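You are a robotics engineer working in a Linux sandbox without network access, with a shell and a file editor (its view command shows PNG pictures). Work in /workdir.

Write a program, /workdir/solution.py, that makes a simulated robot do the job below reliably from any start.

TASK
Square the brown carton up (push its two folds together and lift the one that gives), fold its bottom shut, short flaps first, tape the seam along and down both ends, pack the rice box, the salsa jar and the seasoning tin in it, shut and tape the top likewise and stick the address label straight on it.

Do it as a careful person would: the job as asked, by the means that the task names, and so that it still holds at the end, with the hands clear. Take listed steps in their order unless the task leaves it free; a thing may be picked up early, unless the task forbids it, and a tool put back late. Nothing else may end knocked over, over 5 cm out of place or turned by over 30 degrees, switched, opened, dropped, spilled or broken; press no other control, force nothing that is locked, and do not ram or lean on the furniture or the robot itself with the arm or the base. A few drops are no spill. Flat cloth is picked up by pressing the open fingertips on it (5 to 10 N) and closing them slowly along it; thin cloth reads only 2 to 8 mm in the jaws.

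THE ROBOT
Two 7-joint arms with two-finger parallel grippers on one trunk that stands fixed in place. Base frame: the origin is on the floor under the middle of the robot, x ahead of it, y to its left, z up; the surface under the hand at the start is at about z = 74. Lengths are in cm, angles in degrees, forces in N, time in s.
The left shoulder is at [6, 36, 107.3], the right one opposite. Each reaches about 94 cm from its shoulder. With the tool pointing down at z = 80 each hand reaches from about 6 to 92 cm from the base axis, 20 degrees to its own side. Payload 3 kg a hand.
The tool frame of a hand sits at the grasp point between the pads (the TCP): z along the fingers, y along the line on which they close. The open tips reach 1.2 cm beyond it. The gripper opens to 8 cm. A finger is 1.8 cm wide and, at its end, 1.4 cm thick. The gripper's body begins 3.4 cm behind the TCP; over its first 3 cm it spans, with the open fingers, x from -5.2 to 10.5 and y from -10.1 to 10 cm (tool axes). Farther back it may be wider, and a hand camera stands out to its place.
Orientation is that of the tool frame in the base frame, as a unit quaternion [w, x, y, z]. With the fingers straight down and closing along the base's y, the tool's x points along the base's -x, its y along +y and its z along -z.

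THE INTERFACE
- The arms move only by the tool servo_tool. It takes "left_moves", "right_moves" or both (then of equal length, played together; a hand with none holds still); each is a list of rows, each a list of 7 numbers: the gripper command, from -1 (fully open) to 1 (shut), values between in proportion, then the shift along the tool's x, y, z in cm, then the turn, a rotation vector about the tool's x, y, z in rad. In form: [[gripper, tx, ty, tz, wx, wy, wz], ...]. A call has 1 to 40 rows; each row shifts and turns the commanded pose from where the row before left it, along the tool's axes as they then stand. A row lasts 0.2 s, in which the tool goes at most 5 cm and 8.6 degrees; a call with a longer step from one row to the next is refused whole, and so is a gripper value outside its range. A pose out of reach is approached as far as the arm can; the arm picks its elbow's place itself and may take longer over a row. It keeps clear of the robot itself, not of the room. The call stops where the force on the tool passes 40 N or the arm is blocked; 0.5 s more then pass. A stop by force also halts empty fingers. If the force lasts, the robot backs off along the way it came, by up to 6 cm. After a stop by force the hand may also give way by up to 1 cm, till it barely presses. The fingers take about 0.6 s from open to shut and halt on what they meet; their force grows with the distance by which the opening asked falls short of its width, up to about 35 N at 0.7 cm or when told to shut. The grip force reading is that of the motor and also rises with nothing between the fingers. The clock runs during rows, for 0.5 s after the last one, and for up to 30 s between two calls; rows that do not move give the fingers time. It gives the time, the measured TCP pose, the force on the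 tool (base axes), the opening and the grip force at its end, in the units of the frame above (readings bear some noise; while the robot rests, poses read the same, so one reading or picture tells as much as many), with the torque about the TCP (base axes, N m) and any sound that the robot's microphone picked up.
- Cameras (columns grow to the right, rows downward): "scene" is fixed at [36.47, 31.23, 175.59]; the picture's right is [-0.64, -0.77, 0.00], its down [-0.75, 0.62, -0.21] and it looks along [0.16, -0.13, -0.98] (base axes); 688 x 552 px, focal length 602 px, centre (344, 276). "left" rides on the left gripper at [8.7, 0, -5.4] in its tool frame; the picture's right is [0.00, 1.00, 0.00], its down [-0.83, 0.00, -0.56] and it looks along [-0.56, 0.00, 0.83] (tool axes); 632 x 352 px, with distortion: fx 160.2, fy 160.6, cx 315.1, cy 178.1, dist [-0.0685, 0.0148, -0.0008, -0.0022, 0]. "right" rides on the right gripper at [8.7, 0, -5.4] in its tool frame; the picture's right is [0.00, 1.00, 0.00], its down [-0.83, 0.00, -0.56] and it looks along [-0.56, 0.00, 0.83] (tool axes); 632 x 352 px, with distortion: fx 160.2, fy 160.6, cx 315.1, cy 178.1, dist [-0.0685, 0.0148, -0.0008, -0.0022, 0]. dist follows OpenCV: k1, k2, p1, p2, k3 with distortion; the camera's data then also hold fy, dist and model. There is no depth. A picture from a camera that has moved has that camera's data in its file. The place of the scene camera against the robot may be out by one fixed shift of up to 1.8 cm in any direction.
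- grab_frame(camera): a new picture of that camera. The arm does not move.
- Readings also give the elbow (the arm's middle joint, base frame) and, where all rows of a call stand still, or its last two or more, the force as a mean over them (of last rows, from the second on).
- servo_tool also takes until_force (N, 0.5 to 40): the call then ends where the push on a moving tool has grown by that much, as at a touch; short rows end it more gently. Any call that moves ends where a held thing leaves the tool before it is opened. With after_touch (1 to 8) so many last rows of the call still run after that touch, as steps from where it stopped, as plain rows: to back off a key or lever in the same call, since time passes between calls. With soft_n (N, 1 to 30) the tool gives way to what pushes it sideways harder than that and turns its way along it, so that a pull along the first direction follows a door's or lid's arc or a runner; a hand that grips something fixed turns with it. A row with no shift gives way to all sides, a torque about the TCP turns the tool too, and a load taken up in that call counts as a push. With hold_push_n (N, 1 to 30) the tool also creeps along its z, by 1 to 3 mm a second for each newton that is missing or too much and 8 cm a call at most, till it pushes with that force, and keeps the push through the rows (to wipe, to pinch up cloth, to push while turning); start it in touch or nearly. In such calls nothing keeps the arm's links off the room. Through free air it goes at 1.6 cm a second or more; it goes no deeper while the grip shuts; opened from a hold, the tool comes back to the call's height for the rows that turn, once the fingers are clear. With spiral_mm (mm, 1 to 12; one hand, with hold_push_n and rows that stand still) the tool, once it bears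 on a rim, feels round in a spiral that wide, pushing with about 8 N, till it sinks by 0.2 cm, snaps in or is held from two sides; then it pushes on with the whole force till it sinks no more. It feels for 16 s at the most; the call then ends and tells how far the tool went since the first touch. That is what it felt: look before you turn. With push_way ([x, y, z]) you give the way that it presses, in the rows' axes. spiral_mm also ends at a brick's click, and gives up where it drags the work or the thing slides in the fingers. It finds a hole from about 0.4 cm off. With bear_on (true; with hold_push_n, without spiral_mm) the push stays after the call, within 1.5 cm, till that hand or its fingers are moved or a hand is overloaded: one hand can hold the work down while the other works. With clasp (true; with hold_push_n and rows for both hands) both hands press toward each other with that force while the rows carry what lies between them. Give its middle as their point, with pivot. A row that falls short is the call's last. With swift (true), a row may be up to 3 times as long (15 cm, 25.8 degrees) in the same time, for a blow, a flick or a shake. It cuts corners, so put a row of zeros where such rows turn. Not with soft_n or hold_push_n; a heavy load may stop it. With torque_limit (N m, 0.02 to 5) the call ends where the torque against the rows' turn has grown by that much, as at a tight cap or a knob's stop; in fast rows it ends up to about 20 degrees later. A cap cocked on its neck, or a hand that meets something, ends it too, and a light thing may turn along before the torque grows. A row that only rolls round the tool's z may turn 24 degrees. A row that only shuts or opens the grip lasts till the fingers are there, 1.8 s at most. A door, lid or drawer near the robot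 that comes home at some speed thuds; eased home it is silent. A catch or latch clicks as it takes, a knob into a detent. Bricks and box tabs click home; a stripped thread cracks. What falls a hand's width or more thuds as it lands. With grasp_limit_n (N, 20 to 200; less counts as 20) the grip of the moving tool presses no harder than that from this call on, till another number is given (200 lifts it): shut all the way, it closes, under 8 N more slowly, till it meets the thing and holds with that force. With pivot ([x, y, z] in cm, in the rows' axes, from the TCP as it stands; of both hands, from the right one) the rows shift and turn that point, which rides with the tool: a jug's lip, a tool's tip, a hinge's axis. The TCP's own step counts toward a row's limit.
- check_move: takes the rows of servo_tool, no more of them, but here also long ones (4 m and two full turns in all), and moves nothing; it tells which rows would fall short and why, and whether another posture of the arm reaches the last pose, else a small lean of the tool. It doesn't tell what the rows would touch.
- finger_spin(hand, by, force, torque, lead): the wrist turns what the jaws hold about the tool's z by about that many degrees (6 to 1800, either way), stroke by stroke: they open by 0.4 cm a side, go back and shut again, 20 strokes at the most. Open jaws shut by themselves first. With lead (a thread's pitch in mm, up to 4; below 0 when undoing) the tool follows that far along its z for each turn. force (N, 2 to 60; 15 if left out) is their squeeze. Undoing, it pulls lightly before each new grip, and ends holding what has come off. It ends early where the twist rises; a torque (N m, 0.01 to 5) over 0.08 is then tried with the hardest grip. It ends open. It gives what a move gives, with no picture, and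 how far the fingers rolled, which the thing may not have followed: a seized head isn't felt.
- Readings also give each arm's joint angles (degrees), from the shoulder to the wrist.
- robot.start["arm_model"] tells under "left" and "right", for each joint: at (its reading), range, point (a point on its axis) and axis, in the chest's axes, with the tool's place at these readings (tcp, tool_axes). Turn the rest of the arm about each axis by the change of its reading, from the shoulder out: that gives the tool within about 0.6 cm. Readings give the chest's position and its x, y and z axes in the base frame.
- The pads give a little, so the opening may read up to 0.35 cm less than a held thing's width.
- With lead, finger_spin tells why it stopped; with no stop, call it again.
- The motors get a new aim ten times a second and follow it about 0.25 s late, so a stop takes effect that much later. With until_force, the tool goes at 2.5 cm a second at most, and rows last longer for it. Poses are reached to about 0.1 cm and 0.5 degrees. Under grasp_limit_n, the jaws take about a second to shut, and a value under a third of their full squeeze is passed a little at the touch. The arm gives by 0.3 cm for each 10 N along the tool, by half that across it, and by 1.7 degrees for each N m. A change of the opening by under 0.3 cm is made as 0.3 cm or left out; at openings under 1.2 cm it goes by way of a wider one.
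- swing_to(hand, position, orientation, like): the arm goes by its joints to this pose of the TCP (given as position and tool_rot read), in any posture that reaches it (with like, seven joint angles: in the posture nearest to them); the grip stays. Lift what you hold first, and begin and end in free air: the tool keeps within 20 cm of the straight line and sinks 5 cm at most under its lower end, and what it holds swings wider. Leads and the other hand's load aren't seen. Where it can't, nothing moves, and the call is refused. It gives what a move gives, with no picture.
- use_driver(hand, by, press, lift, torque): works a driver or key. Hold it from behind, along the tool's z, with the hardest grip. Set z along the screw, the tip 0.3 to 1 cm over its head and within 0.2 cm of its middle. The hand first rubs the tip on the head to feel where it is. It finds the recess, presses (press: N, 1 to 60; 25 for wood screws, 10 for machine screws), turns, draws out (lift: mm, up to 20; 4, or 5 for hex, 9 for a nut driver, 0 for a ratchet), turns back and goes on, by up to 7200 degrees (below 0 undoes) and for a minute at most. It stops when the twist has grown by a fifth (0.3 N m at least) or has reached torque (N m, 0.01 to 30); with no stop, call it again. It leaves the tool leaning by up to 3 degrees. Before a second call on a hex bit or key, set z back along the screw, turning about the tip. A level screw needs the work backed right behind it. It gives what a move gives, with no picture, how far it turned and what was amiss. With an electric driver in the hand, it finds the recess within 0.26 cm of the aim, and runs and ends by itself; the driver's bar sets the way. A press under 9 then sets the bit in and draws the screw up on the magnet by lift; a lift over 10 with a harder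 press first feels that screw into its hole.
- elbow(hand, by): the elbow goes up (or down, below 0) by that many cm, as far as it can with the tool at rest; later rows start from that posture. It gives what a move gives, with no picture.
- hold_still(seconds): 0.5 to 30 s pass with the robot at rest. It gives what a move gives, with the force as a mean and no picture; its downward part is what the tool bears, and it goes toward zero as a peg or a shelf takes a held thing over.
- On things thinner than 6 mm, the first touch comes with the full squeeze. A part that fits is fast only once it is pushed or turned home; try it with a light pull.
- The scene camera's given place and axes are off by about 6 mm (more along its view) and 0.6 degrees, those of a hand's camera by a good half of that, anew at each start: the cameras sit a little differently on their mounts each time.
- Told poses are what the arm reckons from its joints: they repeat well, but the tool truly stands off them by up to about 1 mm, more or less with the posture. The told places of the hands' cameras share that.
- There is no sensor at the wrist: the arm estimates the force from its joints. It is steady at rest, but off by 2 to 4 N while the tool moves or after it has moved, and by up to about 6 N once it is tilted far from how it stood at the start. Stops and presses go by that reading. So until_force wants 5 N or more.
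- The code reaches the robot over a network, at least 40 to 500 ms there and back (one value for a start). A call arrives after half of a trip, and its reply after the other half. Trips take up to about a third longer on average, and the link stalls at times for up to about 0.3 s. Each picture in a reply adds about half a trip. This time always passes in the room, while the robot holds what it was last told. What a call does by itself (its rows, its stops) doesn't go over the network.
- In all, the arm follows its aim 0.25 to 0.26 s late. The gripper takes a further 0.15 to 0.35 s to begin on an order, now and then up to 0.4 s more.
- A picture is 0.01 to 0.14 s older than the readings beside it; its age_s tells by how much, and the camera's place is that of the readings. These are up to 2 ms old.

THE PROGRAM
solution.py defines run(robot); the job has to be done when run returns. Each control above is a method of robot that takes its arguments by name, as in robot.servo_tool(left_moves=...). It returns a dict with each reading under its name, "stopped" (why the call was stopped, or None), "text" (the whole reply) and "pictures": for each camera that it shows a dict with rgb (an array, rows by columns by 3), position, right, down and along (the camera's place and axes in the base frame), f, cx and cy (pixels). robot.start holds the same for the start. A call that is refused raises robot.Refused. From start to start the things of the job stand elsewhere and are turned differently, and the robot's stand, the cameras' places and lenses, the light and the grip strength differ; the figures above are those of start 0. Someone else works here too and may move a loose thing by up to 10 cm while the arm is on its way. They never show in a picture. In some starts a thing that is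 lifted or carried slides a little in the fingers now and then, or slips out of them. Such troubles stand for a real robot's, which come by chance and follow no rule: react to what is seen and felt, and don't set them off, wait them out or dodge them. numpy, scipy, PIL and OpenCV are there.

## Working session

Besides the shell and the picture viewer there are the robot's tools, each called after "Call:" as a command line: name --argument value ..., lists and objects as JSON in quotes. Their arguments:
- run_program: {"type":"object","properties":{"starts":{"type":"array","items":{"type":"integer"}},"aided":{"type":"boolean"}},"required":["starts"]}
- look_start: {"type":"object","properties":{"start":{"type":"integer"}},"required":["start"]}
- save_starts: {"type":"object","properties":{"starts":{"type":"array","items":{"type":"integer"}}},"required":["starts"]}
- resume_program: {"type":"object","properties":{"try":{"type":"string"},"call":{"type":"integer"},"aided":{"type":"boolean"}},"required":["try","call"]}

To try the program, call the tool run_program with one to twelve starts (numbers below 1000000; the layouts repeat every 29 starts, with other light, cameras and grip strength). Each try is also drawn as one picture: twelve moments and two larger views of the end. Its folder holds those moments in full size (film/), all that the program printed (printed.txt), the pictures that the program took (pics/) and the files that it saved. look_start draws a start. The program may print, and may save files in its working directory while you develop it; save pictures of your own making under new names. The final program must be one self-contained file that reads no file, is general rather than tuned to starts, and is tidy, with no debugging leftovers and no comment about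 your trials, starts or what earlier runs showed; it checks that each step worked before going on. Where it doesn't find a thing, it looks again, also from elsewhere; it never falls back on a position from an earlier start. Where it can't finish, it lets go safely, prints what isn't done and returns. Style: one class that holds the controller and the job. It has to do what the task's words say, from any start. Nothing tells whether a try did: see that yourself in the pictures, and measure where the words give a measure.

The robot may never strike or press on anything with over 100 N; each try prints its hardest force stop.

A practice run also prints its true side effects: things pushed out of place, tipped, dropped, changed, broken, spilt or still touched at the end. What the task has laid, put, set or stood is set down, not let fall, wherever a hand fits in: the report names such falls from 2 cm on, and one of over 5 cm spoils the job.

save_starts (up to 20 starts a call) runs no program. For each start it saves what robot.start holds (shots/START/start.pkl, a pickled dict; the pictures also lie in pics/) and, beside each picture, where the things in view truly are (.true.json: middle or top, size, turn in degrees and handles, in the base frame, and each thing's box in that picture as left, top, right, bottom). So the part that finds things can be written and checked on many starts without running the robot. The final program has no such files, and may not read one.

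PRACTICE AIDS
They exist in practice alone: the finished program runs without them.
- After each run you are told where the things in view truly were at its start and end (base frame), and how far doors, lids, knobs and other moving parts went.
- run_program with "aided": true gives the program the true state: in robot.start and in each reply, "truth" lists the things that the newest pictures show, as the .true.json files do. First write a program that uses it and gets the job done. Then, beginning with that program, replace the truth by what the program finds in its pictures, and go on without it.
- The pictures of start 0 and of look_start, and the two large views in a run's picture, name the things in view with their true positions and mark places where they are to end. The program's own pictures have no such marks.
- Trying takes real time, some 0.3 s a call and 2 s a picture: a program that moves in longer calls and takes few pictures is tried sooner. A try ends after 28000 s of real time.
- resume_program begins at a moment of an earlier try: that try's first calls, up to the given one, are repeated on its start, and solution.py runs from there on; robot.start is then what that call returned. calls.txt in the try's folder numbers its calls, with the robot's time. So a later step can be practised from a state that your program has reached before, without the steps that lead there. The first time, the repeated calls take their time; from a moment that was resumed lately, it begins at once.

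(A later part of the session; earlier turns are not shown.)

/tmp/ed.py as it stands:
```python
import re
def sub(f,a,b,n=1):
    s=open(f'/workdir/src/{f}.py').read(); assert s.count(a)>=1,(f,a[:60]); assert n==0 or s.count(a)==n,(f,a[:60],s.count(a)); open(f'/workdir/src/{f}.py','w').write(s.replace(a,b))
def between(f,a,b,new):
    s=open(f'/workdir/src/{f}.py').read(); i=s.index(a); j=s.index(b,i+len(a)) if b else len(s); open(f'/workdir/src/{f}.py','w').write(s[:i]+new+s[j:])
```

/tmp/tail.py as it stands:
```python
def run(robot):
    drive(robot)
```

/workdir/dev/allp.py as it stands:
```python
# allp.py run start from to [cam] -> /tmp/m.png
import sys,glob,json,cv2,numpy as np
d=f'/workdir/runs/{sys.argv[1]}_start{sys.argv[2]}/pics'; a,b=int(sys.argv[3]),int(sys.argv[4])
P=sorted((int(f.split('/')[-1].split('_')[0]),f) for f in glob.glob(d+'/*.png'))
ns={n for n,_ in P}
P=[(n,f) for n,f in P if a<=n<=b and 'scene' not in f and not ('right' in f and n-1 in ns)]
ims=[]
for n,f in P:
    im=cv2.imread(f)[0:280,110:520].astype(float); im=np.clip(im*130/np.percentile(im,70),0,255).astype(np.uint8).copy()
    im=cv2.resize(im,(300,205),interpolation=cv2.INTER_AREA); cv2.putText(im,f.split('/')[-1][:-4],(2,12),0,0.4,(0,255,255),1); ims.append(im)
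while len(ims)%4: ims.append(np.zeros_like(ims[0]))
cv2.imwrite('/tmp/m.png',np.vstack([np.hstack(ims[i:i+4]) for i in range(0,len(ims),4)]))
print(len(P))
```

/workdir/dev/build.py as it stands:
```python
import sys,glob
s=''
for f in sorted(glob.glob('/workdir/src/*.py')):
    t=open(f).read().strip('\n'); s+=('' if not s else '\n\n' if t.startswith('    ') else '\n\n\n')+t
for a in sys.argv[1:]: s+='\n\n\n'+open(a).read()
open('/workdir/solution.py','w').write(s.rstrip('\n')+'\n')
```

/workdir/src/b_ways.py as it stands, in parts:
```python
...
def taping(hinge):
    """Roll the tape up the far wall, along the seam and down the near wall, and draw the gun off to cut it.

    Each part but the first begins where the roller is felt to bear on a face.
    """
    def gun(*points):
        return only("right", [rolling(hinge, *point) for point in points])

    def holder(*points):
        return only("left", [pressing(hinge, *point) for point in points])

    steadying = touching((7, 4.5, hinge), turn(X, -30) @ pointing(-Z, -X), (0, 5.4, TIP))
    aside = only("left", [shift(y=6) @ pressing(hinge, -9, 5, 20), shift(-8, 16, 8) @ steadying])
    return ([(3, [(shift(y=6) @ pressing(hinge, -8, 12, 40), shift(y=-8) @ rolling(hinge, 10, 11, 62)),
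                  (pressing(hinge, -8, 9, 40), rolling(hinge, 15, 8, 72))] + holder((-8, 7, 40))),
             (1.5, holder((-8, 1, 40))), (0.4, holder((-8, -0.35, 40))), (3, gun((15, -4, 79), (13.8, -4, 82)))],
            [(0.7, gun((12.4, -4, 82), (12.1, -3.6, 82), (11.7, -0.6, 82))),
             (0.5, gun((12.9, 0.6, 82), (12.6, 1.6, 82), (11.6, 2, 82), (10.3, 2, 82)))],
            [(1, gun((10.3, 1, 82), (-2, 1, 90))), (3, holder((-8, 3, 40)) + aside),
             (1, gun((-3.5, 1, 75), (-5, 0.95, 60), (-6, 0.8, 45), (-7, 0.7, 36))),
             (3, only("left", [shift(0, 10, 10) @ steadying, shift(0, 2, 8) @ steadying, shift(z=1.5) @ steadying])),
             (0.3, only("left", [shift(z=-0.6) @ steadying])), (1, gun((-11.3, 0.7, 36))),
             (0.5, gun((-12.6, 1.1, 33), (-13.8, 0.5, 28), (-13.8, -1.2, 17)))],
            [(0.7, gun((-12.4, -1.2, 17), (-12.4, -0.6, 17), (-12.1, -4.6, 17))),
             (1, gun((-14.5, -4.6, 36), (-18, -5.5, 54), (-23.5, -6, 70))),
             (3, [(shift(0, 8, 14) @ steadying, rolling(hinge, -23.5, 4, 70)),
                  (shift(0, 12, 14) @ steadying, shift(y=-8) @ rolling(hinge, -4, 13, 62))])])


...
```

View /tmp/m.png

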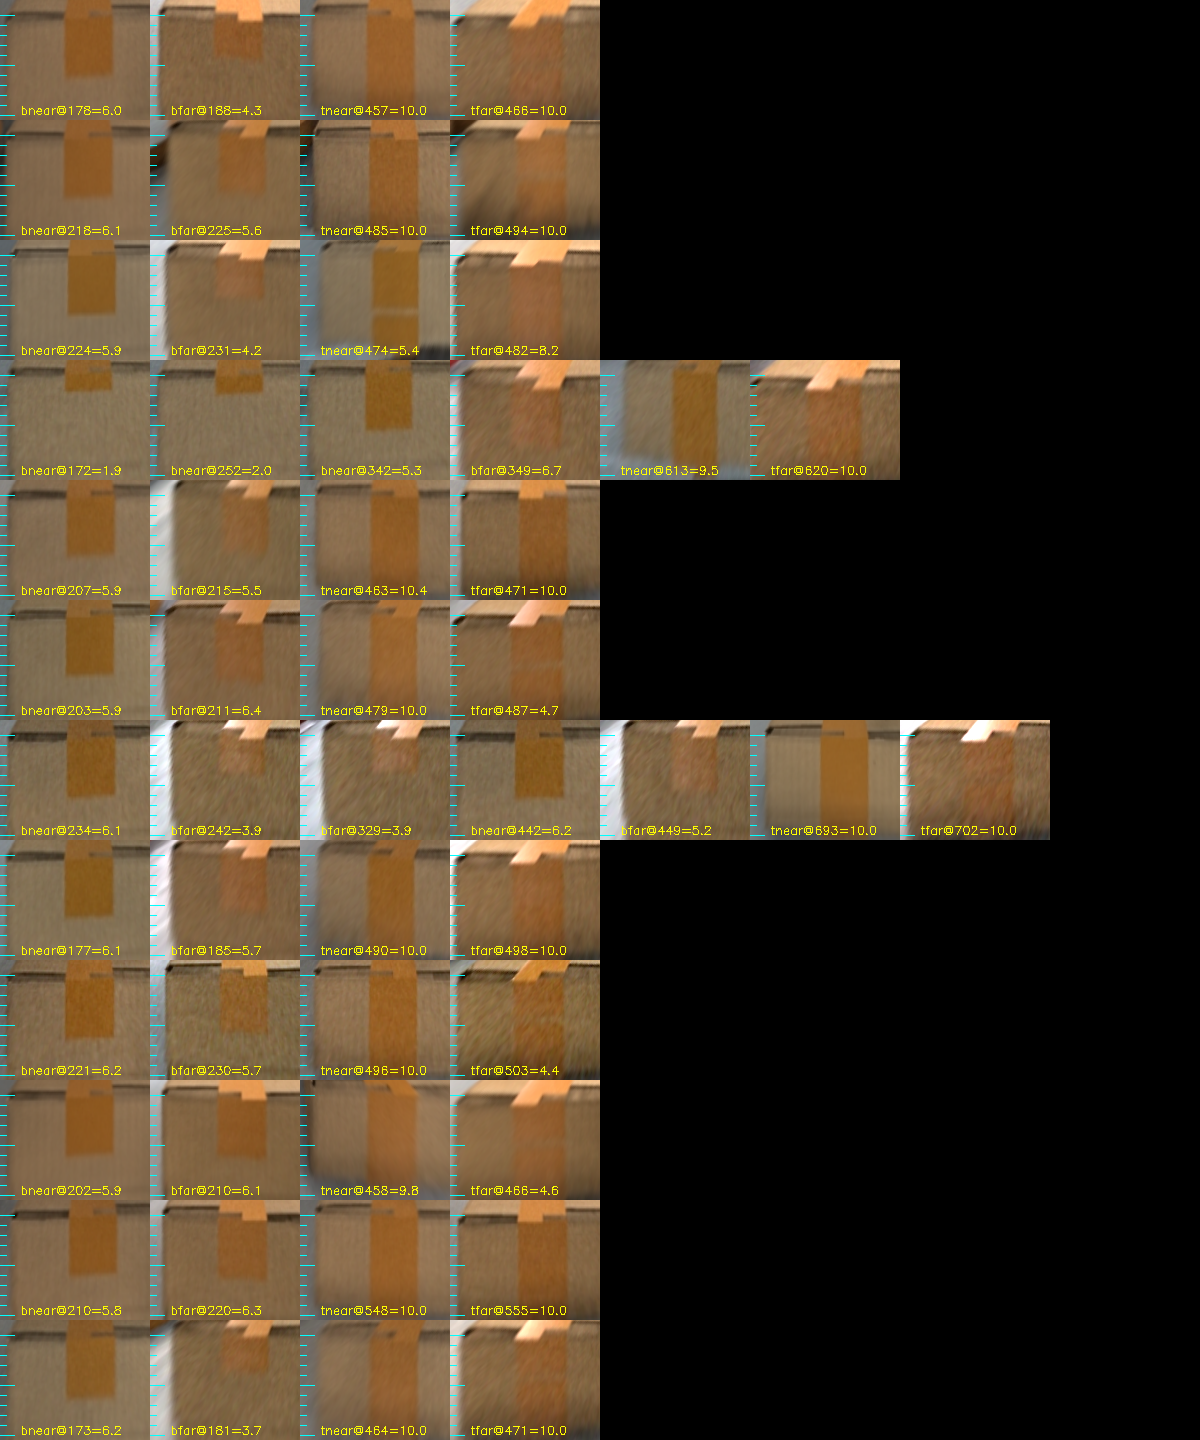

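```bash
cd /workdir && cat > /tmp/e.py <<'E'
from ed import *
sub('b_ways',"gun((15, -4, 79), (13.8, -4, 82))","gun((15, -5, 79), (13.8, -5, 82))")
sub('b_ways',"gun((12.4, -4, 82), (12.1, -3.6, 82), (11.7, -0.6, 82))","gun((12.4, -5, 82), (12.1, -4.6, 82), (11.7, -0.6, 82))")
E
dev/py /tmp/e.py; cat dev/go.sh; sed -n 1,200p dev/x_dev.py; head -30 dev/t_plan.py
```

```text
#!/bin/sh
# usage: go.sh "args of drive" [appendix]
cd /workdir; printf 'def run(robot):\n    drive(robot%s)\n' "${1:+,$1}" > /tmp/tail.py; python dev/build.py dev/x_dev.py ${2:-/tmp/tail.py}; python -c "import ast;ast.parse(open('solution.py').read())"
import pickle,time,os,glob,traceback,sys,re
np.set_printoptions(precision=1, suppress=True, linewidth=170)
NAMES={'rice':'rice box','jar':'salsa jar','tin':'seasoning tin','gun':'red tape gun','label':'address label','leaflet':'leaflet'}
class Count:
    def __init__(s,r): s.r=r; s.n=0; s.start=r.start; s.Refused=r.Refused
    def __getattr__(s,k):
        f=getattr(s.r,k)
        def g(**kw):
            t=time.time()
            try: r=f(**kw)
            except s.Refused as e:
                if k!='swing_to': Dev.me.log('     REFUSED',k,str(e)[:200])
                raise
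            s.n+=1
            if k=='check_move' and 'every row' not in r['text']: Dev.me.log('     check',f'{time.time()-t:.1f}s',r['text'][:230])
            return r
        return g
_fit,_shows=fit,shows_tape
_filling=filling
def filling(*a):
    r=_filling(*a); Dev.me.log('  filling',round(r)); return r
def shows_tape(views,pose,line):
    r=_shows(views,pose,line); Dev.me.log('  tape?',np.array(line[0]),r); return r
def fit(views,name,*a):
    r=_fit(views,name,*a)
    if name=='stuck label':
        s=Dev.me; t=s.T.get('address label'); s.log('  stuck label',r[0],f'{r[1]:.2f}',t and (t['centre'],t['yaw'],t['tilt'],t['foot_top_z']),s.T.get('brown carton front top flap',{}).get('centre'))
    return r
class Dev(Packer):
    T={}; QUIET=False; nv=0; issues=[]; STRICT=False
    def log(s,*a): print(f"[{s.robot.n} t{s.reading['time']:.0f}]",*a,file=s.out); s.out.flush()
    def note(s,r):
        for t in r.get('truth') or []: s.T[t['name']]=t
        n=len(s.sounds); r=super().note(r); st=r.get('stopped') or ''
        if s.sounds[n:] or st and 'as much as' not in st: s.log('   >>',*s.sounds[n:],st[:110])
        return r
    def carton_truth(s):
        T=s.T
        if 'brown carton' not in T: return ''
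        o=' '.join(f"{n.split()[2][:2]}{n.split()[3][0].upper()}{t['now']:.0f}" for n,t in sorted(T.items()) if 'now' in t and 'carton' in n and abs(t['now'])>0.5)
        t=T['brown carton']; return f"{t['centre']} yaw {t['yaw']} tilt {t.get('tilt')} {o}"
    def snap(s,h):
        v=super().snap(h); s.nv+=1
        pickle.dump(dict(view=dict(v,rgb=np.float16(v['rgb']),seen=np.float16(v['seen'])),T=dict(s.T),places=dict(s.places),state=s.state,hand=h,pose=s.pose(h)),open(f'v{s.robot.n:03d}.pkl','wb'))
        return v
    def identify(s,views,name,*a):
        r=super().identify(views,name,*a); t=s.T.get(NAMES[name])
        s.log('  IDENT',name,r and (s.model(name),s.places[name]),r and [round(float(search(views,m,*a,s.others(name),s.table)[1]),2) for m in MODELS if m.startswith(name)],t and (t['centre'],t['yaw'],t.get('tilt')))
        return r
    def track(s,views,name,*k):
        old=s.places[name].copy(); r=super().track(views,name,*k); model=s.model(name); p=s.places[name]; t=s.T.get(NAMES.get(name))
        show=name=='carton' or len(views)==1 or np.linalg.norm((p-old)[:2])>0.8
        m=show and _fit(views,model or name,[p])[1]
        if name=='carton': s.log('  see',model,p,f'{m:.2f}','moved',p-old,s.carton_truth())
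        elif show: s.log('  see',name,p,f'{m:.2f}','moved',p-old,'err',t and (p[:2]-t['centre'][:2]).round(2).tolist(),t and round(wrap(p[2]-t['yaw'],90),1))
        return r
    def inspect(s,*states):
        v=super().inspect(*states)
        if len(states)>1: s.log('  merits',*[f"{m}={_fit(v,m,[s.places['carton']])[1]:.2f}" for m in states])
        return v
    def choose(s,*options):
        t=time.process_time(); c=super().choose(*options)
        s.log('  chose',[x.args[4:] if isinstance(x,partial) else x if not isinstance(x,np.ndarray) or x.ndim==1 else x[:3,[0,3]].T.ravel() for x in c if not isinstance(x,list)] if isinstance(c,tuple) else c,f'{time.process_time()-t:.0f}s'); return c
    def move(s,ways,*a,**k):
        moved=[h for h in ways if len(ways)==1 or not np.allclose(ways[h][-1],s.aim[h],atol=.01)]
        try: return super().move(ways,*a,**k)
        finally:
            if (k.get('rest') or k.get('until_force')) and not s.QUIET: s.log('     mv',*[f"{h[0]} {s.pose(h)[:3,3]} F{s.force(h)} w{s.width(h)}" for h in ways if h in moved])
    def feel(s,h,d,force,enough=bool):
        a=s.aim[h]; s.QUIET=True; f0=s.force(h); H=[]
        def e(): H.append(round(float((f0-s.force(h))@d),1)); return enough()
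        try: super().feel(h,d,force,e)
        finally: s.QUIET=False; s.log('     felt',round((s.aim[h]-a)[:3,3]@d,1),H[-6:],round(float((f0-s.force(h))@d),1),'w',s.width(h))
    def swing(s,h,*a):
        try: super().swing(h,*a)
        except s.robot.Refused as e: s.log('     refused',h,s.joints(h).round(0),a[1].round(0),len(a),str(e)[:140]); raise
        s.log('     swing',h,s.joints(h).round(0),'off',np.abs(s.joints(h)-a[1]).max().round(0))
    def holding(s):
        r=super().holding(); s.held and s.log('     holding',s.held[1],r,s.width(s.held[0]),'grip',s.reading[s.held[0]+'_finger_force']); return r
    def let_go(s):
        e=sys.exc_info()[1]; where=[f.name for f in traceback.extract_tb(e.__traceback__)][1:]
        s.log('TROUBLE',repr(e)[:150],where); status(s,'',s.out); s.issues.append(f'{s.step}@{s.robot.n}:{str(e)[:60]}'); super().let_go()
def start(robot,resume=None):
    robot=Count(robot); first=0
    s=Dev(robot) if not resume else Dev.__new__(Dev)
    if resume:
        folder,first=resume; folder=glob.glob(f'/workdir/runs/{folder}*')[0]
        d=pickle.load(open(f'{folder}/state{first}.pkl','rb')); s.__dict__.update(dict(rooted=set(),tints={h:np.ones(3,np.float32) for h in HANDS},peeler=None,label=None,held=None,fallen={},home=None,filled=0,shunned={h:[] for h in HANDS}),**d); s.robot=robot; robot.n=d['calls']; s.troubles=RuntimeError,robot.Refused
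    s.out=open('log.txt','w'); s.note(robot.start); Dev.me=s
    return s,first
def save(s,i):
    d={k:v for k,v in s.__dict__.items() if k not in('robot','out','troubles')}; d['calls']=s.robot.n; d['held']=None; pickle.dump(d,open(f'state{i}.pkl','wb'))
def drive(robot,resume=None,last=99,hook=None):
    s,first=start(robot,resume); t0=time.time(); hook and hook(s)
    for i,(name,step,worked) in enumerate(s.steps()):
        if i<first: continue
        save(s,i); s.step=i
        if i>last: break
        s.log('STEP',i,name)
        def check():
            try: r=worked()
            except s.troubles as e: s.log('CHECK ERROR',repr(e)[:150]); s.issues.append(f'{i}@{s.robot.n}:check {str(e)[:50]}'); raise
            if not r: s.log('NOT DONE'); s.issues.append(f'{i}@{s.robot.n}:notdone')
            return r
        try: trouble=s.attempt(step,check)
        except Exception as e: s.log(traceback.format_exc()[-900:]); trouble=repr(e)
        if trouble: save(s,99); print('FAILED',i,name,trouble[:150]); break
        if i==0: s.log(s.places,s.table.round(2).tolist())
    else: save(s,i+1); print('all done')
    if s.issues: print(*s.issues[:8],sep=' | ')
    s.log('END real',round(time.time()-t0)); return s
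def attach(robot,folder,step,calls):
    s,_=start(robot,(folder,step)); s.robot.n=calls; s.out=sys.stdout
    s.aim={h:s.pose(h) for h in HANDS}; s.opening={h:round(s.width(h)*2)/2 for h in HANDS}; return s
def status(s,tag='',file=None):
    o=[]
    for h in HANDS:
        o.append(f"{h[0]} {s.pose(h)[:3,3]} F{s.force(h)} q{s.joints(h).round(0)}")
    a,b=s.robot_balls('left')[4:,None],s.robot_balls('right')[None,4:]
    g=np.linalg.norm(a[...,:3]-b[...,:3],axis=-1)-a[...,3]-b[...,3]
    print(tag,re.sub(' +',' ',' | '.join(o)).replace('. ',' '),f'gap {g.min():.1f}',np.unravel_index(g.argmin(),g.shape)[0]+4,np.unravel_index(g.argmin(),g.shape)[1]+4,file=file)
def shot(s,cam,name,key='address'):
    from PIL import Image
    r=s.note(s.robot.grab_frame(camera=cam)); Image.fromarray(r['pictures'][cam]['rgb']).save(name+'.png')
    P=np.linalg.inv(frame(s.places['carton']))
    print(name,*[(apply(P,[x['centre']])[0].round(1).tolist(),round(wrap(x.get('yaw',0)-s.places['carton'][2],90),1),x.get('tilt'),x.get('foot_top_z')) for x in r.get('truth') or [] if key in x['name']])
import sys,time; sys.path.insert(0,'/workdir/dev')
from off import *
from multiprocessing import Pool
LAY=layouts()
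EDGE={0:28.5,1:28.5,2:48,3:53.2,4:33.5,5:38.5,6:38.7,7:48,8:28.5,9:28.7,10:28.2,12:38.4,13:38.3,14:23.3,28:33.5,11:33.5,16:28.5,17:28.5,18:43.5,19:38.5,20:38.5,21:33.5,22:38.5,23:43.5,24:28.5,25:38.5,26:38.5,27:48}
class Done(Exception): pass
def txt(x):
    return str(x.round(0).astype(int)) if isinstance(x,np.ndarray) and x.ndim==1 else '' if isinstance(x,(np.ndarray,list)) or x is None else f'{x:.1f}' if isinstance(x,float) else str(x.args[4:]) if isinstance(x,partial) else str(x)
class P(Packer):
    def __init__(s,i):
        super().__init__(R(i)); s.log=[]; s.places={('carton' if k=='flat' else k):v.copy() for k,v in LAY[i].items()}
        s.table=np.array([(-1,0,EDGE[i]),(0,1,-70),(0,-1,-44),(1,0,-EDGE[i]-50)]) if i!=15 else np.array([(cos(a),sin(a),-d) for a,d in((137,-47.6),(227,41.9),(47,75),(-43,98))])
    def carry(s,script,end): s.places['carton']=np.array(end)
    def inspect(s,*a): pass
    def perform(s,*a): pass
    def set_down(s,*a,**k): pass
    def pick(s,n,*a):
        try: super().pick(n,*a)
        except Done: s.log[-1]=n+' '+s.log[-1]; return Held(s.last[0],n,s.places.pop(n),*s.last[1:3])
    def park(s,*a): raise Done
    def choose(s,*o):
        t=time.time()
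        try: c=s.last=super().choose(*o)
        except RuntimeError: s.log.append(f'NONE {time.time()-t:.0f}s'); raise
        x=' '.join(txt(x) for x in c[1:]) if isinstance(c,tuple) else '->'+txt(c)
        if isinstance(c,tuple) and len(c)==4 and not isinstance(c[0],str): x+=' ('+' '.join(f'{v:.0f}' for v in s.costs(*c))+')'
        elif isinstance(c,tuple): x=c[0][0]+(f'{c[3]-c[2]:.1f}' if c[3]-c[2]<2 else '')+('L' if c[1][2,2]>-.9 else '')
        s.log.append(x+(f' {time.time()-t:.0f}s' if time.time()-t>3 else '')); return c
def job(i):
    s=P(i)
```

```bash
cd /workdir && dev/go.sh ""
```

```text
(no output)
```

Call:
run_program --starts '[2004,2013,2014,2015,2016,2017,2018,2019,2020,2021,2022,2023]'

```text
start 2004: the program ran to its end; ended at 852 s after 499 calls; force stops 0; side effects: none; picture: runs/097_start2004/film.png
truly, at the start (base frame, cm): rice box middle [68.6, 59.7, 77.6], turned 41.0 degrees; brown carton inside top [67.0, 24.0, 82.3], turned -90.0 degrees; salsa jar middle [61.0, -9.8, 77.5], turned -90.0 degrees; seasoning tin middle [59.7, 42.1, 77.7], turned -154.0 degrees; address label middle [82.0, 53.0, 81.5], turned -90.0 degrees; brown carton left bottom flap middle [62.8, 27.5, 74.8], turned to 0.0 degrees (shut 90.0, open 0.0); brown carton back bottom flap middle [62.4, 8.0, 75.1], turned to 0.0 degrees (shut 90.0, open 0.0); brown carton right bottom flap middle [62.8, 4.5, 74.5], turned to -0.0 degrees (shut 90.0, open 0.0); tortilla warmer middle [13.5, 73.5, 77.0], turned 0.0 degrees
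truly, at the end (base frame, cm): brown carton middle [64.4, 10.4, 79.2], turned 1.0 degrees; address label middle [64.4, 6.3, 84.5], turned -90.0 degrees; brown carton front top flap middle [64.4, 6.4, 84.3], turned to 90.0 degrees (shut 90.0, open 0.0); brown carton back top flap middle [65.1, -1.8, 84.3], turned to 89.7 degrees (shut 90.0, open 0.0); brown carton left top flap middle [57.2, 2.3, 83.9], turned to 89.7 degrees (shut 90.0, open 0.0); brown carton back wall middle [65.2, -5.9, 79.2], turned to 92.3 degrees (shut 90.0, open 0.0); brown carton right top flap middle [72.4, 2.2, 83.9], turned to 89.7 degrees (shut 90.0, open 0.0); brown carton left wall middle [53.1, 2.1, 79.2], turned to 87.7 degrees (shut 90.0, open 0.0); red tape gun middle [75.4, -18.1, 76.9], turned 11.0 degrees; brown carton right wall middle [76.5, 2.4, 79.2], turned to 87.7 degrees (shut 90.0, open 0.0)
truly, parts that move: brown carton left bottom flap turns from 90 (shut) to 0 (open) degrees: 0 at the start, 0 to 163.4 on the way, 89.7 at the end; brown carton back bottom flap turns from 90 (shut) to 0 (open) degrees: 0 at the start, 0 to 90.3 on the way, 90 at the end; brown carton right bottom flap turns from 90 (shut) to 0 (open) degrees: -0 at the start, -0 to 161.1 on the way, 89.7 at the end; brown carton front bottom flap turns from 90 (shut) to 0 (open) degrees: 0 at the start, 0 to 90.3 on the way, 90 at the end; brown carton left wall turns from 90 (shut) to 0 (open) degrees: 2 at the start, 2 to 135 on the way, 87.7 at the end; brown carton left top flap turns from 90 (shut) to 0 (open) degrees: 0 at the start, -84 to 92.8 on the way, 89.7 at the end; brown carton front top flap turns from 90 (shut) to 0 (open) degrees: 0 at the start, -42.4 to 90.1 on the way, 90 at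 the end; brown carton back wall turns from 90 (shut) to 0 (open) degrees: 178 at the start, 45 to 178 on the way, 92.3 at the end
all done

start 2013: the program ran to its end; ended at 954 s after 563 calls; force stops 2, the hardest at 40 N; side effects: none; picture: runs/097_start2013/film.png
truly, at the start (base frame, cm): rice box middle [62.1, 49.7, 77.6], turned -79.0 degrees; brown carton inside top [56.7, 18.3, 82.3], turned 6.0 degrees; salsa jar middle [44.8, -1.5, 77.5], turned -58.0 degrees; seasoning tin middle [46.1, 49.0, 77.7], turned 99.0 degrees; address label middle [75.8, 44.9, 81.5], turned -81.0 degrees; brown carton left bottom flap middle [53.6, 13.7, 74.8], turned to 0.0 degrees (shut 90.0, open 0.0); brown carton front bottom flap middle [57.1, 13.7, 74.2], turned to 0.0 degrees (shut 90.0, open 0.0); red tape gun middle [68.3, -14.5, 76.9], turned 6.0 degrees; brown carton left wall middle [52.7, 22.4, 74.8], turned to 2.0 degrees (shut 90.0, open 0.0); brown carton left top flap middle [51.8, 31.1, 74.8], turned to 0.0 degrees (shut 90.0, open 0.0); brown carton front top flap middle [55.2, 31.9, 74.2], turned to 0.0 degrees (shut 90.0, open 0.0); brown carton back bottom flap middle [73.0, 15.4, 75.1], turned to 0.0 degrees (shut 90.0, open 0.0)
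truly, at the end (base frame, cm): brown carton middle [55.8, 17.5, 79.2], turned 10.0 degrees; address label middle [57.1, 13.1, 84.5], turned -79.0 degrees; brown carton front top flap middle [56.5, 13.5, 84.3], turned to 90.0 degrees (shut 90.0, open 0.0); brown carton back top flap middle [58.6, 5.5, 84.3], turned to 89.8 degrees (shut 90.0, open 0.0); brown carton left top flap middle [50.0, 8.3, 83.9], turned to 89.7 degrees (shut 90.0, open 0.0); brown carton right top flap middle [65.1, 10.7, 83.9], turned to 89.7 degrees (shut 90.0, open 0.0); brown carton back wall middle [59.3, 1.5, 79.2], turned to 92.3 degrees (shut 90.0, open 0.0); red tape gun middle [68.5, -14.4, 76.9], turned 6.0 degrees; brown carton left wall middle [46.1, 7.4, 79.2], turned to 87.7 degrees (shut 90.0, open 0.0); brown carton right wall middle [69.1, 11.6, 79.2], turned to 87.7 degrees (shut 90.0, open 0.0)
truly, parts that move: brown carton left bottom flap turns from 90 (shut) to 0 (open) degrees: 0 at the start, 0 to 161.3 on the way, 89.7 at the end; brown carton front bottom flap turns from 90 (shut) to 0 (open) degrees: 0 at the start, 0 to 90.3 on the way, 90 at the end; brown carton left wall turns from 90 (shut) to 0 (open) degrees: 2 at the start, 2 to 135 on the way, 87.7 at the end; brown carton left top flap turns from 90 (shut) to 0 (open) degrees: 0 at the start, -83.6 to 92.8 on the way, 89.7 at the end; brown carton front top flap turns from 90 (shut) to 0 (open) degrees: 0 at the start, -42.9 to 90.1 on the way, 90 at the end; brown carton back bottom flap turns from 90 (shut) to 0 (open) degrees: 0 at the start, 0 to 90.3 on the way, 90 at the end; brown carton back wall turns from 90 (shut) to 0 (open) degrees: 178 at the start, 45 to 178 on the way, 92.3 at the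 end; brown carton back top flap turns from 90 (shut) to 0 (open) degrees: 0 at the start, -42.9 to 90.1 on the way, 89.8 at the end
all done
1@72:notdone | 6@225:check the right hand fell short | 6@225:the right hand fell short

start 2014: the program ran to its end; ended at 928 s after 549 calls; force stops 0; side effects: none; picture: runs/097_start2014/film.png
truly, at the start (base frame, cm): rice box middle [56.8, 45.2, 77.6], turned 117.0 degrees; brown carton inside top [55.4, 22.4, 82.3], turned -77.0 degrees; salsa jar middle [44.3, -15.1, 77.5], turned -62.0 degrees; seasoning tin middle [44.1, 10.1, 77.7], turned -101.0 degrees; address label middle [70.9, 49.4, 81.5], turned -112.0 degrees; brown carton back wall middle [63.3, 7.8, 75.1], turned to 178.0 degrees (shut 90.0, open 0.0); red tape gun middle [64.8, -18.1, 76.9], turned 1.0 degrees; brown carton back bottom flap middle [54.3, 5.8, 75.1], turned to 0.0 degrees (shut 90.0, open 0.0); brown carton back top flap middle [72.2, 9.8, 75.1], turned to 0.0 degrees (shut 90.0, open 0.0); brown carton left bottom flap middle [50.4, 24.9, 74.8], turned to 0.0 degrees (shut 90.0, open 0.0); label feeder middle [73.3, 48.4, 77.7], turned -112.0 degrees; brown carton left wall middle [58.9, 26.8, 74.8], turned to 2.0 degrees (shut 90.0, open 0.0); brown carton front bottom flap middle [50.8, 21.4, 74.2], turned to 0.0 degrees (shut 90.0, open 0.0); leaflet middle [96.2, 14.3, 87.3], turned -87.0 degrees; brown carton front top flap middle [68.6, 25.4, 74.2], turned to 0.0 degrees (shut 90.0, open 0.0); brown carton left top flap middle [67.5, 28.8, 74.8], turned to 0.0 degrees (shut 90.0, open 0.0)
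truly, at the end (base frame, cm): brown carton middle [53.8, 19.4, 79.2], turned 11.0 degrees; address label middle [55.2, 15.7, 84.5], turned -79.0 degrees; brown carton front top flap middle [54.5, 15.4, 84.3], turned to 90.0 degrees (shut 90.0, open 0.0); brown carton back top flap middle [56.7, 7.4, 84.3], turned to 89.7 degrees (shut 90.0, open 0.0); brown carton left top flap middle [48.1, 10.1, 83.9], turned to 89.7 degrees (shut 90.0, open 0.0); brown carton right top flap middle [63.1, 12.7, 83.9], turned to 89.7 degrees (shut 90.0, open 0.0); brown carton back wall middle [57.4, 3.4, 79.2], turned to 92.3 degrees (shut 90.0, open 0.0); red tape gun middle [65.1, -18.0, 76.9], turned 1.0 degrees; brown carton left wall middle [44.1, 9.2, 79.2], turned to 87.7 degrees (shut 90.0, open 0.0); brown carton right wall middle [67.1, 13.6, 79.2], turned to 87.7 degrees (shut 90.0, open 0.0); label feeder middle [73.3, 48.4, 77.7], turned -112.0 degrees
truly, parts that move: brown carton back wall turns from 90 (shut) to 0 (open) degrees: 178 at the start, 45.7 to 178 on the way, 92.3 at the end; brown carton back bottom flap turns from 90 (shut) to 0 (open) degrees: 0 at the start, 0 to 90.3 on the way, 90 at the end; brown carton back top flap turns from 90 (shut) to 0 (open) degrees: 0 at the start, -41.9 to 90.1 on the way, 89.7 at the end; brown carton left bottom flap turns from 90 (shut) to 0 (open) degrees: 0 at the start, 0 to 165.1 on the way, 89.7 at the end; brown carton left wall turns from 90 (shut) to 0 (open) degrees: 2 at the start, 2 to 134.3 on the way, 87.7 at the end; brown carton front bottom flap turns from 90 (shut) to 0 (open) degrees: 0 at the start, 0 to 90.3 on the way, 90 at the end; brown carton front top flap turns from 90 (shut) to 0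 (open) degrees: 0 at the start, -43.3 to 90.1 on the way, 90 at the end; brown carton left top flap turns from 90 (shut) to 0 (open) degrees: 0 at the start, -83.1 to 95.3 on the way, 89.7 at the end
all done
13@386:stopped in row 4 (right hand): the held thing left the tool;

start 2015: the program ran to its end; ended at 989 s after 544 calls; force stops 0; side effects: none; picture: runs/097_start2015/film.png
truly, at the start (base frame, cm): rice box middle [54.0, 36.1, 77.6], turned -1.0 degrees; brown carton inside top [41.0, 18.6, 82.3], turned -96.0 degrees; salsa jar middle [31.2, -13.9, 77.5], turned -68.0 degrees; seasoning tin middle [41.7, 38.9, 77.7], turned 170.0 degrees; address label middle [51.0, 50.2, 81.5], turned -72.0 degrees; brown carton back top flap middle [52.9, 1.3, 75.1], turned to 0.0 degrees (shut 90.0, open 0.0); brown carton back wall middle [43.8, 2.2, 75.1], turned to 178.0 degrees (shut 90.0, open 0.0); brown carton front top flap middle [54.5, 17.2, 74.2], turned to 0.0 degrees (shut 90.0, open 0.0); leaflet middle [73.9, 15.1, 87.3], turned -91.0 degrees; brown carton back bottom flap middle [34.7, 3.1, 75.1], turned to 0.0 degrees (shut 90.0, open 0.0); brown carton left top flap middle [54.5, 20.7, 74.8], turned to 0.0 degrees (shut 90.0, open 0.0); brown carton left wall middle [45.7, 21.6, 74.8], turned to 2.0 degrees (shut 90.0, open 0.0); brown carton front bottom flap middle [36.3, 19.0, 74.2], turned to 0.0 degrees (shut 90.0, open 0.0); label feeder middle [53.5, 51.0, 77.7], turned -72.0 degrees; brown carton left bottom flap middle [37.0, 22.5, 74.8], turned to 0.0 degrees (shut 90.0, open 0.0); red tape gun middle [53.2, -25.3, 76.9], turned -13.0 degrees
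truly, at the end (base frame, cm): brown carton middle [44.7, 25.0, 79.2], turned 23.0 degrees; address label middle [46.6, 21.2, 84.5], turned -67.0 degrees; brown carton front top flap middle [46.2, 21.3, 84.3], turned to 90.1 degrees (shut 90.0, open 0.0); brown carton back top flap middle [49.9, 13.9, 84.3], turned to 89.8 degrees (shut 90.0, open 0.0); brown carton left top flap middle [41.0, 14.8, 83.9], turned to 89.8 degrees (shut 90.0, open 0.0); brown carton right top flap middle [55.2, 20.4, 83.9], turned to 89.8 degrees (shut 90.0, open 0.0); brown carton back wall middle [51.5, 10.2, 79.2], turned to 92.3 degrees (shut 90.0, open 0.0); brown carton left wall middle [37.3, 13.1, 79.2], turned to 87.7 degrees (shut 90.0, open 0.0); label feeder middle [53.5, 51.0, 77.7], turned -72.0 degrees; brown carton right wall middle [58.9, 22.1, 79.2], turned to 87.7 degrees (shut 90.0, open 0.0); red tape gun middle [53.4, -25.3, 76.9], turned -12.0 degrees; leaflet middle [74.0, 15.1, 87.3], turned -91.0 degrees
truly, parts that move: brown carton back top flap turns from 90 (shut) to 0 (open) degrees: 0 at the start, -42.5 to 90.3 on the way, 89.8 at the end; brown carton back wall turns from 90 (shut) to 0 (open) degrees: 178 at the start, 45 to 178 on the way, 92.3 at the end; brown carton front top flap turns from 90 (shut) to 0 (open) degrees: 0 at the start, -42.5 to 90.3 on the way, 90.1 at the end; brown carton back bottom flap turns from 90 (shut) to 0 (open) degrees: 0 at the start, 0 to 90.3 on the way, 90 at the end; brown carton left top flap turns from 90 (shut) to 0 (open) degrees: 0 at the start, -82.9 to 93.3 on the way, 89.8 at the end; brown carton left wall turns from 90 (shut) to 0 (open) degrees: 2 at the start, 2 to 135 on the way, 87.7 at the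 end; brown carton front bottom flap turns from 90 (shut) to 0 (open) degrees: 0 at the start, 0 to 90.3 on the way, 90 at the end; brown carton left bottom flap turns from 90 (shut) to 0 (open) degrees: 0 at the start, 0 to 160.7 on the way, 89.7 at the end
all done

start 2016: the program ran to its end; ended at 1222 s after 725 calls; force stops 0; side effects: none; picture: runs/097_start2016/film.png
truly, at the start (base frame, cm): rice box middle [83.7, 5.5, 77.6], turned -152.0 degrees; brown carton inside top [61.9, -20.1, 82.3], turned -116.0 degrees; salsa jar middle [33.9, -43.3, 77.5], turned -112.0 degrees; seasoning tin middle [84.8, -29.3, 77.7], turned -70.0 degrees; address label middle [89.6, -13.5, 81.5], turned -98.0 degrees; brown carton back wall middle [58.8, -36.5, 75.1], turned to 178.0 degrees (shut 90.0, open 0.0); brown carton back bottom flap middle [50.7, -32.4, 75.1], turned to 0.0 degrees (shut 90.0, open 0.0); brown carton back top flap middle [67.0, -40.5, 75.1], turned to 0.0 degrees (shut 90.0, open 0.0); brown carton left bottom flap middle [59.6, -15.1, 74.8], turned to 0.0 degrees (shut 90.0, open 0.0); brown carton left wall middle [67.5, -19.0, 74.8], turned to 2.0 degrees (shut 90.0, open 0.0); brown carton front bottom flap middle [57.7, -18.1, 74.2], turned to 0.0 degrees (shut 90.0, open 0.0); red tape gun middle [39.0, -63.6, 76.9], turned -12.0 degrees; brown carton left top flap middle [75.3, -22.8, 74.8], turned to 0.0 degrees (shut 90.0, open 0.0); brown carton front top flap middle [74.1, -26.2, 74.2], turned to 0.0 degrees (shut 90.0, open 0.0); label feeder middle [92.2, -13.8, 77.7], turned -98.0 degrees; leaflet middle [91.7, -54.2, 87.3], turned -120.0 degrees
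truly, at the end (base frame, cm): brown carton middle [58.8, -15.8, 79.2], turned 13.0 degrees; address label middle [59.9, -19.7, 84.5], turned -78.0 degrees; brown carton back top flap middle [61.6, -27.7, 84.3], turned to 89.5 degrees (shut 90.0, open 0.0); brown carton left top flap middle [53.3, -25.4, 83.9], turned to 89.7 degrees (shut 90.0, open 0.0); brown carton back wall middle [62.5, -31.7, 79.2], turned to 90.1 degrees (shut 90.0, open 0.0); brown carton front top flap middle [59.8, -19.7, 84.3], turned to 89.9 degrees (shut 90.0, open 0.0); brown carton left wall middle [49.3, -26.4, 79.2], turned to 89.9 degrees (shut 90.0, open 0.0); brown carton right top flap middle [68.1, -22.0, 83.9], turned to 89.7 degrees (shut 90.0, open 0.0); red tape gun middle [39.3, -63.6, 76.9], turned -12.0 degrees; brown carton right wall middle [72.1, -21.1, 79.2], turned to 89.9 degrees (shut 90.0, open 0.0)
truly, parts that move: brown carton back wall turns from 90 (shut) to 0 (open) degrees: 178 at the start, 45 to 178 on the way, 90.1 at the end; brown carton back bottom flap turns from 90 (shut) to 0 (open) degrees: 0 at the start, 0 to 90.3 on the way, 90 at the end; brown carton back top flap turns from 90 (shut) to 0 (open) degrees: 0 at the start, -43.2 to 89.9 on the way, 89.5 at the end; brown carton left bottom flap turns from 90 (shut) to 0 (open) degrees: 0 at the start, 0 to 161.8 on the way, 89.7 at the end; brown carton left wall turns from 90 (shut) to 0 (open) degrees: 2 at the start, 2 to 135 on the way, 89.9 at the end; brown carton front bottom flap turns from 90 (shut) to 0 (open) degrees: 0 at the start, 0 to 90.3 on the way, 90 at the end; brown carton left top flap turns from 90 (shut) to 0 (open) degrees: 0 at the start, -83.8 to 92.4 on the way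, 89.7 at the end; brown carton front top flap turns from 90 (shut) to 0 (open) degrees: 0 at the start, -42.7 to 89.9 on the way, 89.9 at the end
all done
4@170:the right hand fell short | 4@195:notdone | 4@218:it found no way there; nothing moved | 4@244:notdone

start 2017: the program ran to its end; ended at 1363 s after 709 calls; force stops 1, the hardest at 40 N; side effects: seasoning tin was let fall 3 cm into its place; picture: runs/097_start2017/film.png
truly, at the start (base frame, cm): brown carton middle [47.7, 20.5, 74.2], turned -71.0 degrees; rice box middle [40.8, 40.0, 77.6], turned 87.0 degrees; brown carton inside top [43.4, 19.0, 82.3], turned -71.0 degrees; salsa jar middle [34.3, -12.3, 77.5], turned -68.0 degrees; seasoning tin middle [51.5, 47.2, 77.7], turned 13.0 degrees; address label middle [49.2, 59.9, 81.5], turned -87.0 degrees; label feeder middle [51.8, 60.0, 77.7], turned -87.0 degrees; brown carton back top flap middle [61.5, 8.3, 75.1], turned to 0.0 degrees (shut 90.0, open 0.0); brown carton back wall middle [52.8, 5.3, 75.1], turned to 178.0 degrees (shut 90.0, open 0.0); brown carton left wall middle [46.5, 23.8, 74.8], turned to 2.0 degrees (shut 90.0, open 0.0); brown carton left top flap middle [54.8, 26.6, 74.8], turned to 0.0 degrees (shut 90.0, open 0.0); brown carton left bottom flap middle [38.2, 21.0, 74.8], turned to 0.0 degrees (shut 90.0, open 0.0); brown carton back bottom flap middle [44.2, 2.4, 75.1], turned to 0.0 degrees (shut 90.0, open 0.0); red tape gun middle [58.2, -17.8, 76.9], turned 32.0 degrees; brown carton front top flap middle [56.3, 23.4, 74.2], turned to 0.0 degrees (shut 90.0, open 0.0); brown carton front bottom flap middle [39.0, 17.5, 74.2], turned to 0.0 degrees (shut 90.0, open 0.0)
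truly, at the end (base frame, cm): brown carton middle [54.6, 19.9, 79.2], turned 11.0 degrees; address label middle [56.1, 28.8, 74.0], turned 62.0 degrees; brown carton front top flap middle [55.4, 15.9, 84.3], turned to 90.0 degrees (shut 90.0, open 0.0); brown carton back top flap middle [57.5, 8.0, 84.3], turned to 89.6 degrees (shut 90.0, open 0.0); brown carton left top flap middle [48.9, 10.7, 83.9], turned to 89.7 degrees (shut 90.0, open 0.0); brown carton right top flap middle [64.0, 13.2, 83.9], turned to 89.7 degrees (shut 90.0, open 0.0); brown carton back wall middle [58.3, 4.0, 79.2], turned to 92.2 degrees (shut 90.0, open 0.0); red tape gun middle [58.3, -17.7, 76.9], turned 33.0 degrees; brown carton left wall middle [45.0, 9.8, 79.2], turned to 87.8 degrees (shut 90.0, open 0.0); brown carton right wall middle [67.9, 14.1, 79.2], turned to 87.8 degrees (shut 90.0, open 0.0); label feeder middle [51.8, 60.0, 77.7], turned -87.0 degrees
truly, parts that move: brown carton back top flap turns from 90 (shut) to 0 (open) degrees: 0 at the start, -42.9 to 90.3 on the way, 89.6 at the end; brown carton back wall turns from 90 (shut) to 0 (open) degrees: 178 at the start, 45 to 178 on the way, 92.2 at the end; brown carton left wall turns from 90 (shut) to 0 (open) degrees: 2 at the start, 2 to 135 on the way, 87.8 at the end; brown carton left top flap turns from 90 (shut) to 0 (open) degrees: 0 at the start, -83.6 to 93.4 on the way, 89.7 at the end; brown carton left bottom flap turns from 90 (shut) to 0 (open) degrees: 0 at the start, -0.1 to 162.7 on the way, 89.7 at the end; brown carton back bottom flap turns from 90 (shut) to 0 (open) degrees: 0 at the start, 0 to 90.3 on the way, 90 at the end; brown carton front top flap turns from 90 (shut) to 0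 (open) degrees: 0 at the start, -43.4 to 90.3 on the way, 90 at the end; brown carton front bottom flap turns from 90 (shut) to 0 (open) degrees: 0 at the start, 0 to 90.3 on the way, 90 at the end
FAILED 15 lay the label on it it does not look done
11@297:stopped in row 6 (left hand): the held thing left the tool;  | 11@307:notdone | 11@328:stopped (left hand): the held thing left the tool; the comma | 11@339:notdone | 15@521:notdone | 15@559:notdone | 15@596:notdone | 15@633:notdone

start 2018: the program ran to its end; ended at 947 s after 527 calls; force stops 0; side effects: none; picture: runs/097_start2018/film.png
truly, at the start (base frame, cm): rice box middle [31.7, 51.9, 77.6], turned -25.0 degrees; brown carton inside top [42.9, 27.0, 82.3], turned -80.0 degrees; salsa jar middle [31.2, -6.8, 77.5], turned -119.0 degrees; seasoning tin middle [38.9, 43.9, 77.7], turned 166.0 degrees; address label middle [56.0, 51.2, 81.5], turned -83.0 degrees; brown carton back wall middle [50.0, 12.0, 75.1], turned to 178.0 degrees (shut 90.0, open 0.0); brown carton back top flap middle [59.0, 13.5, 75.1], turned to 0.0 degrees (shut 90.0, open 0.0); red tape gun middle [54.2, -16.4, 76.9], turned 22.0 degrees; label feeder middle [58.6, 51.6, 77.7], turned -83.0 degrees; brown carton back bottom flap middle [41.0, 10.5, 75.1], turned to 0.0 degrees (shut 90.0, open 0.0); brown carton left wall middle [46.7, 31.2, 74.8], turned to 2.0 degrees (shut 90.0, open 0.0); brown carton left bottom flap middle [38.1, 29.8, 74.8], turned to 0.0 degrees (shut 90.0, open 0.0); brown carton left top flap middle [55.4, 32.7, 74.8], turned to 0.0 degrees (shut 90.0, open 0.0); brown carton front bottom flap middle [38.3, 26.2, 74.2], turned to 0.0 degrees (shut 90.0, open 0.0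); leaflet middle [79.5, 19.8, 87.3], turned -78.0 degrees; brown carton front top flap middle [56.3, 29.3, 74.2], turned to 0.0 degrees (shut 90.0, open 0.0)
truly, at the end (base frame, cm): brown carton middle [47.0, 25.5, 79.2], turned 16.0 degrees; address label middle [48.6, 21.5, 84.5], turned -73.0 degrees; brown carton front top flap middle [48.1, 21.6, 84.3], turned to 90.1 degrees (shut 90.0, open 0.0); brown carton back top flap middle [51.0, 13.8, 84.3], turned to 89.9 degrees (shut 90.0, open 0.0); brown carton left top flap middle [42.2, 15.7, 83.9], turned to 89.8 degrees (shut 90.0, open 0.0); brown carton right top flap middle [56.9, 19.7, 83.9], turned to 89.8 degrees (shut 90.0, open 0.0); brown carton back wall middle [52.1, 9.9, 79.2], turned to 92.3 degrees (shut 90.0, open 0.0); red tape gun middle [54.3, -16.2, 76.9], turned 22.0 degrees; brown carton left wall middle [38.3, 14.4, 79.2], turned to 87.7 degrees (shut 90.0, open 0.0); label feeder middle [58.5, 51.6, 77.7], turned -83.0 degrees
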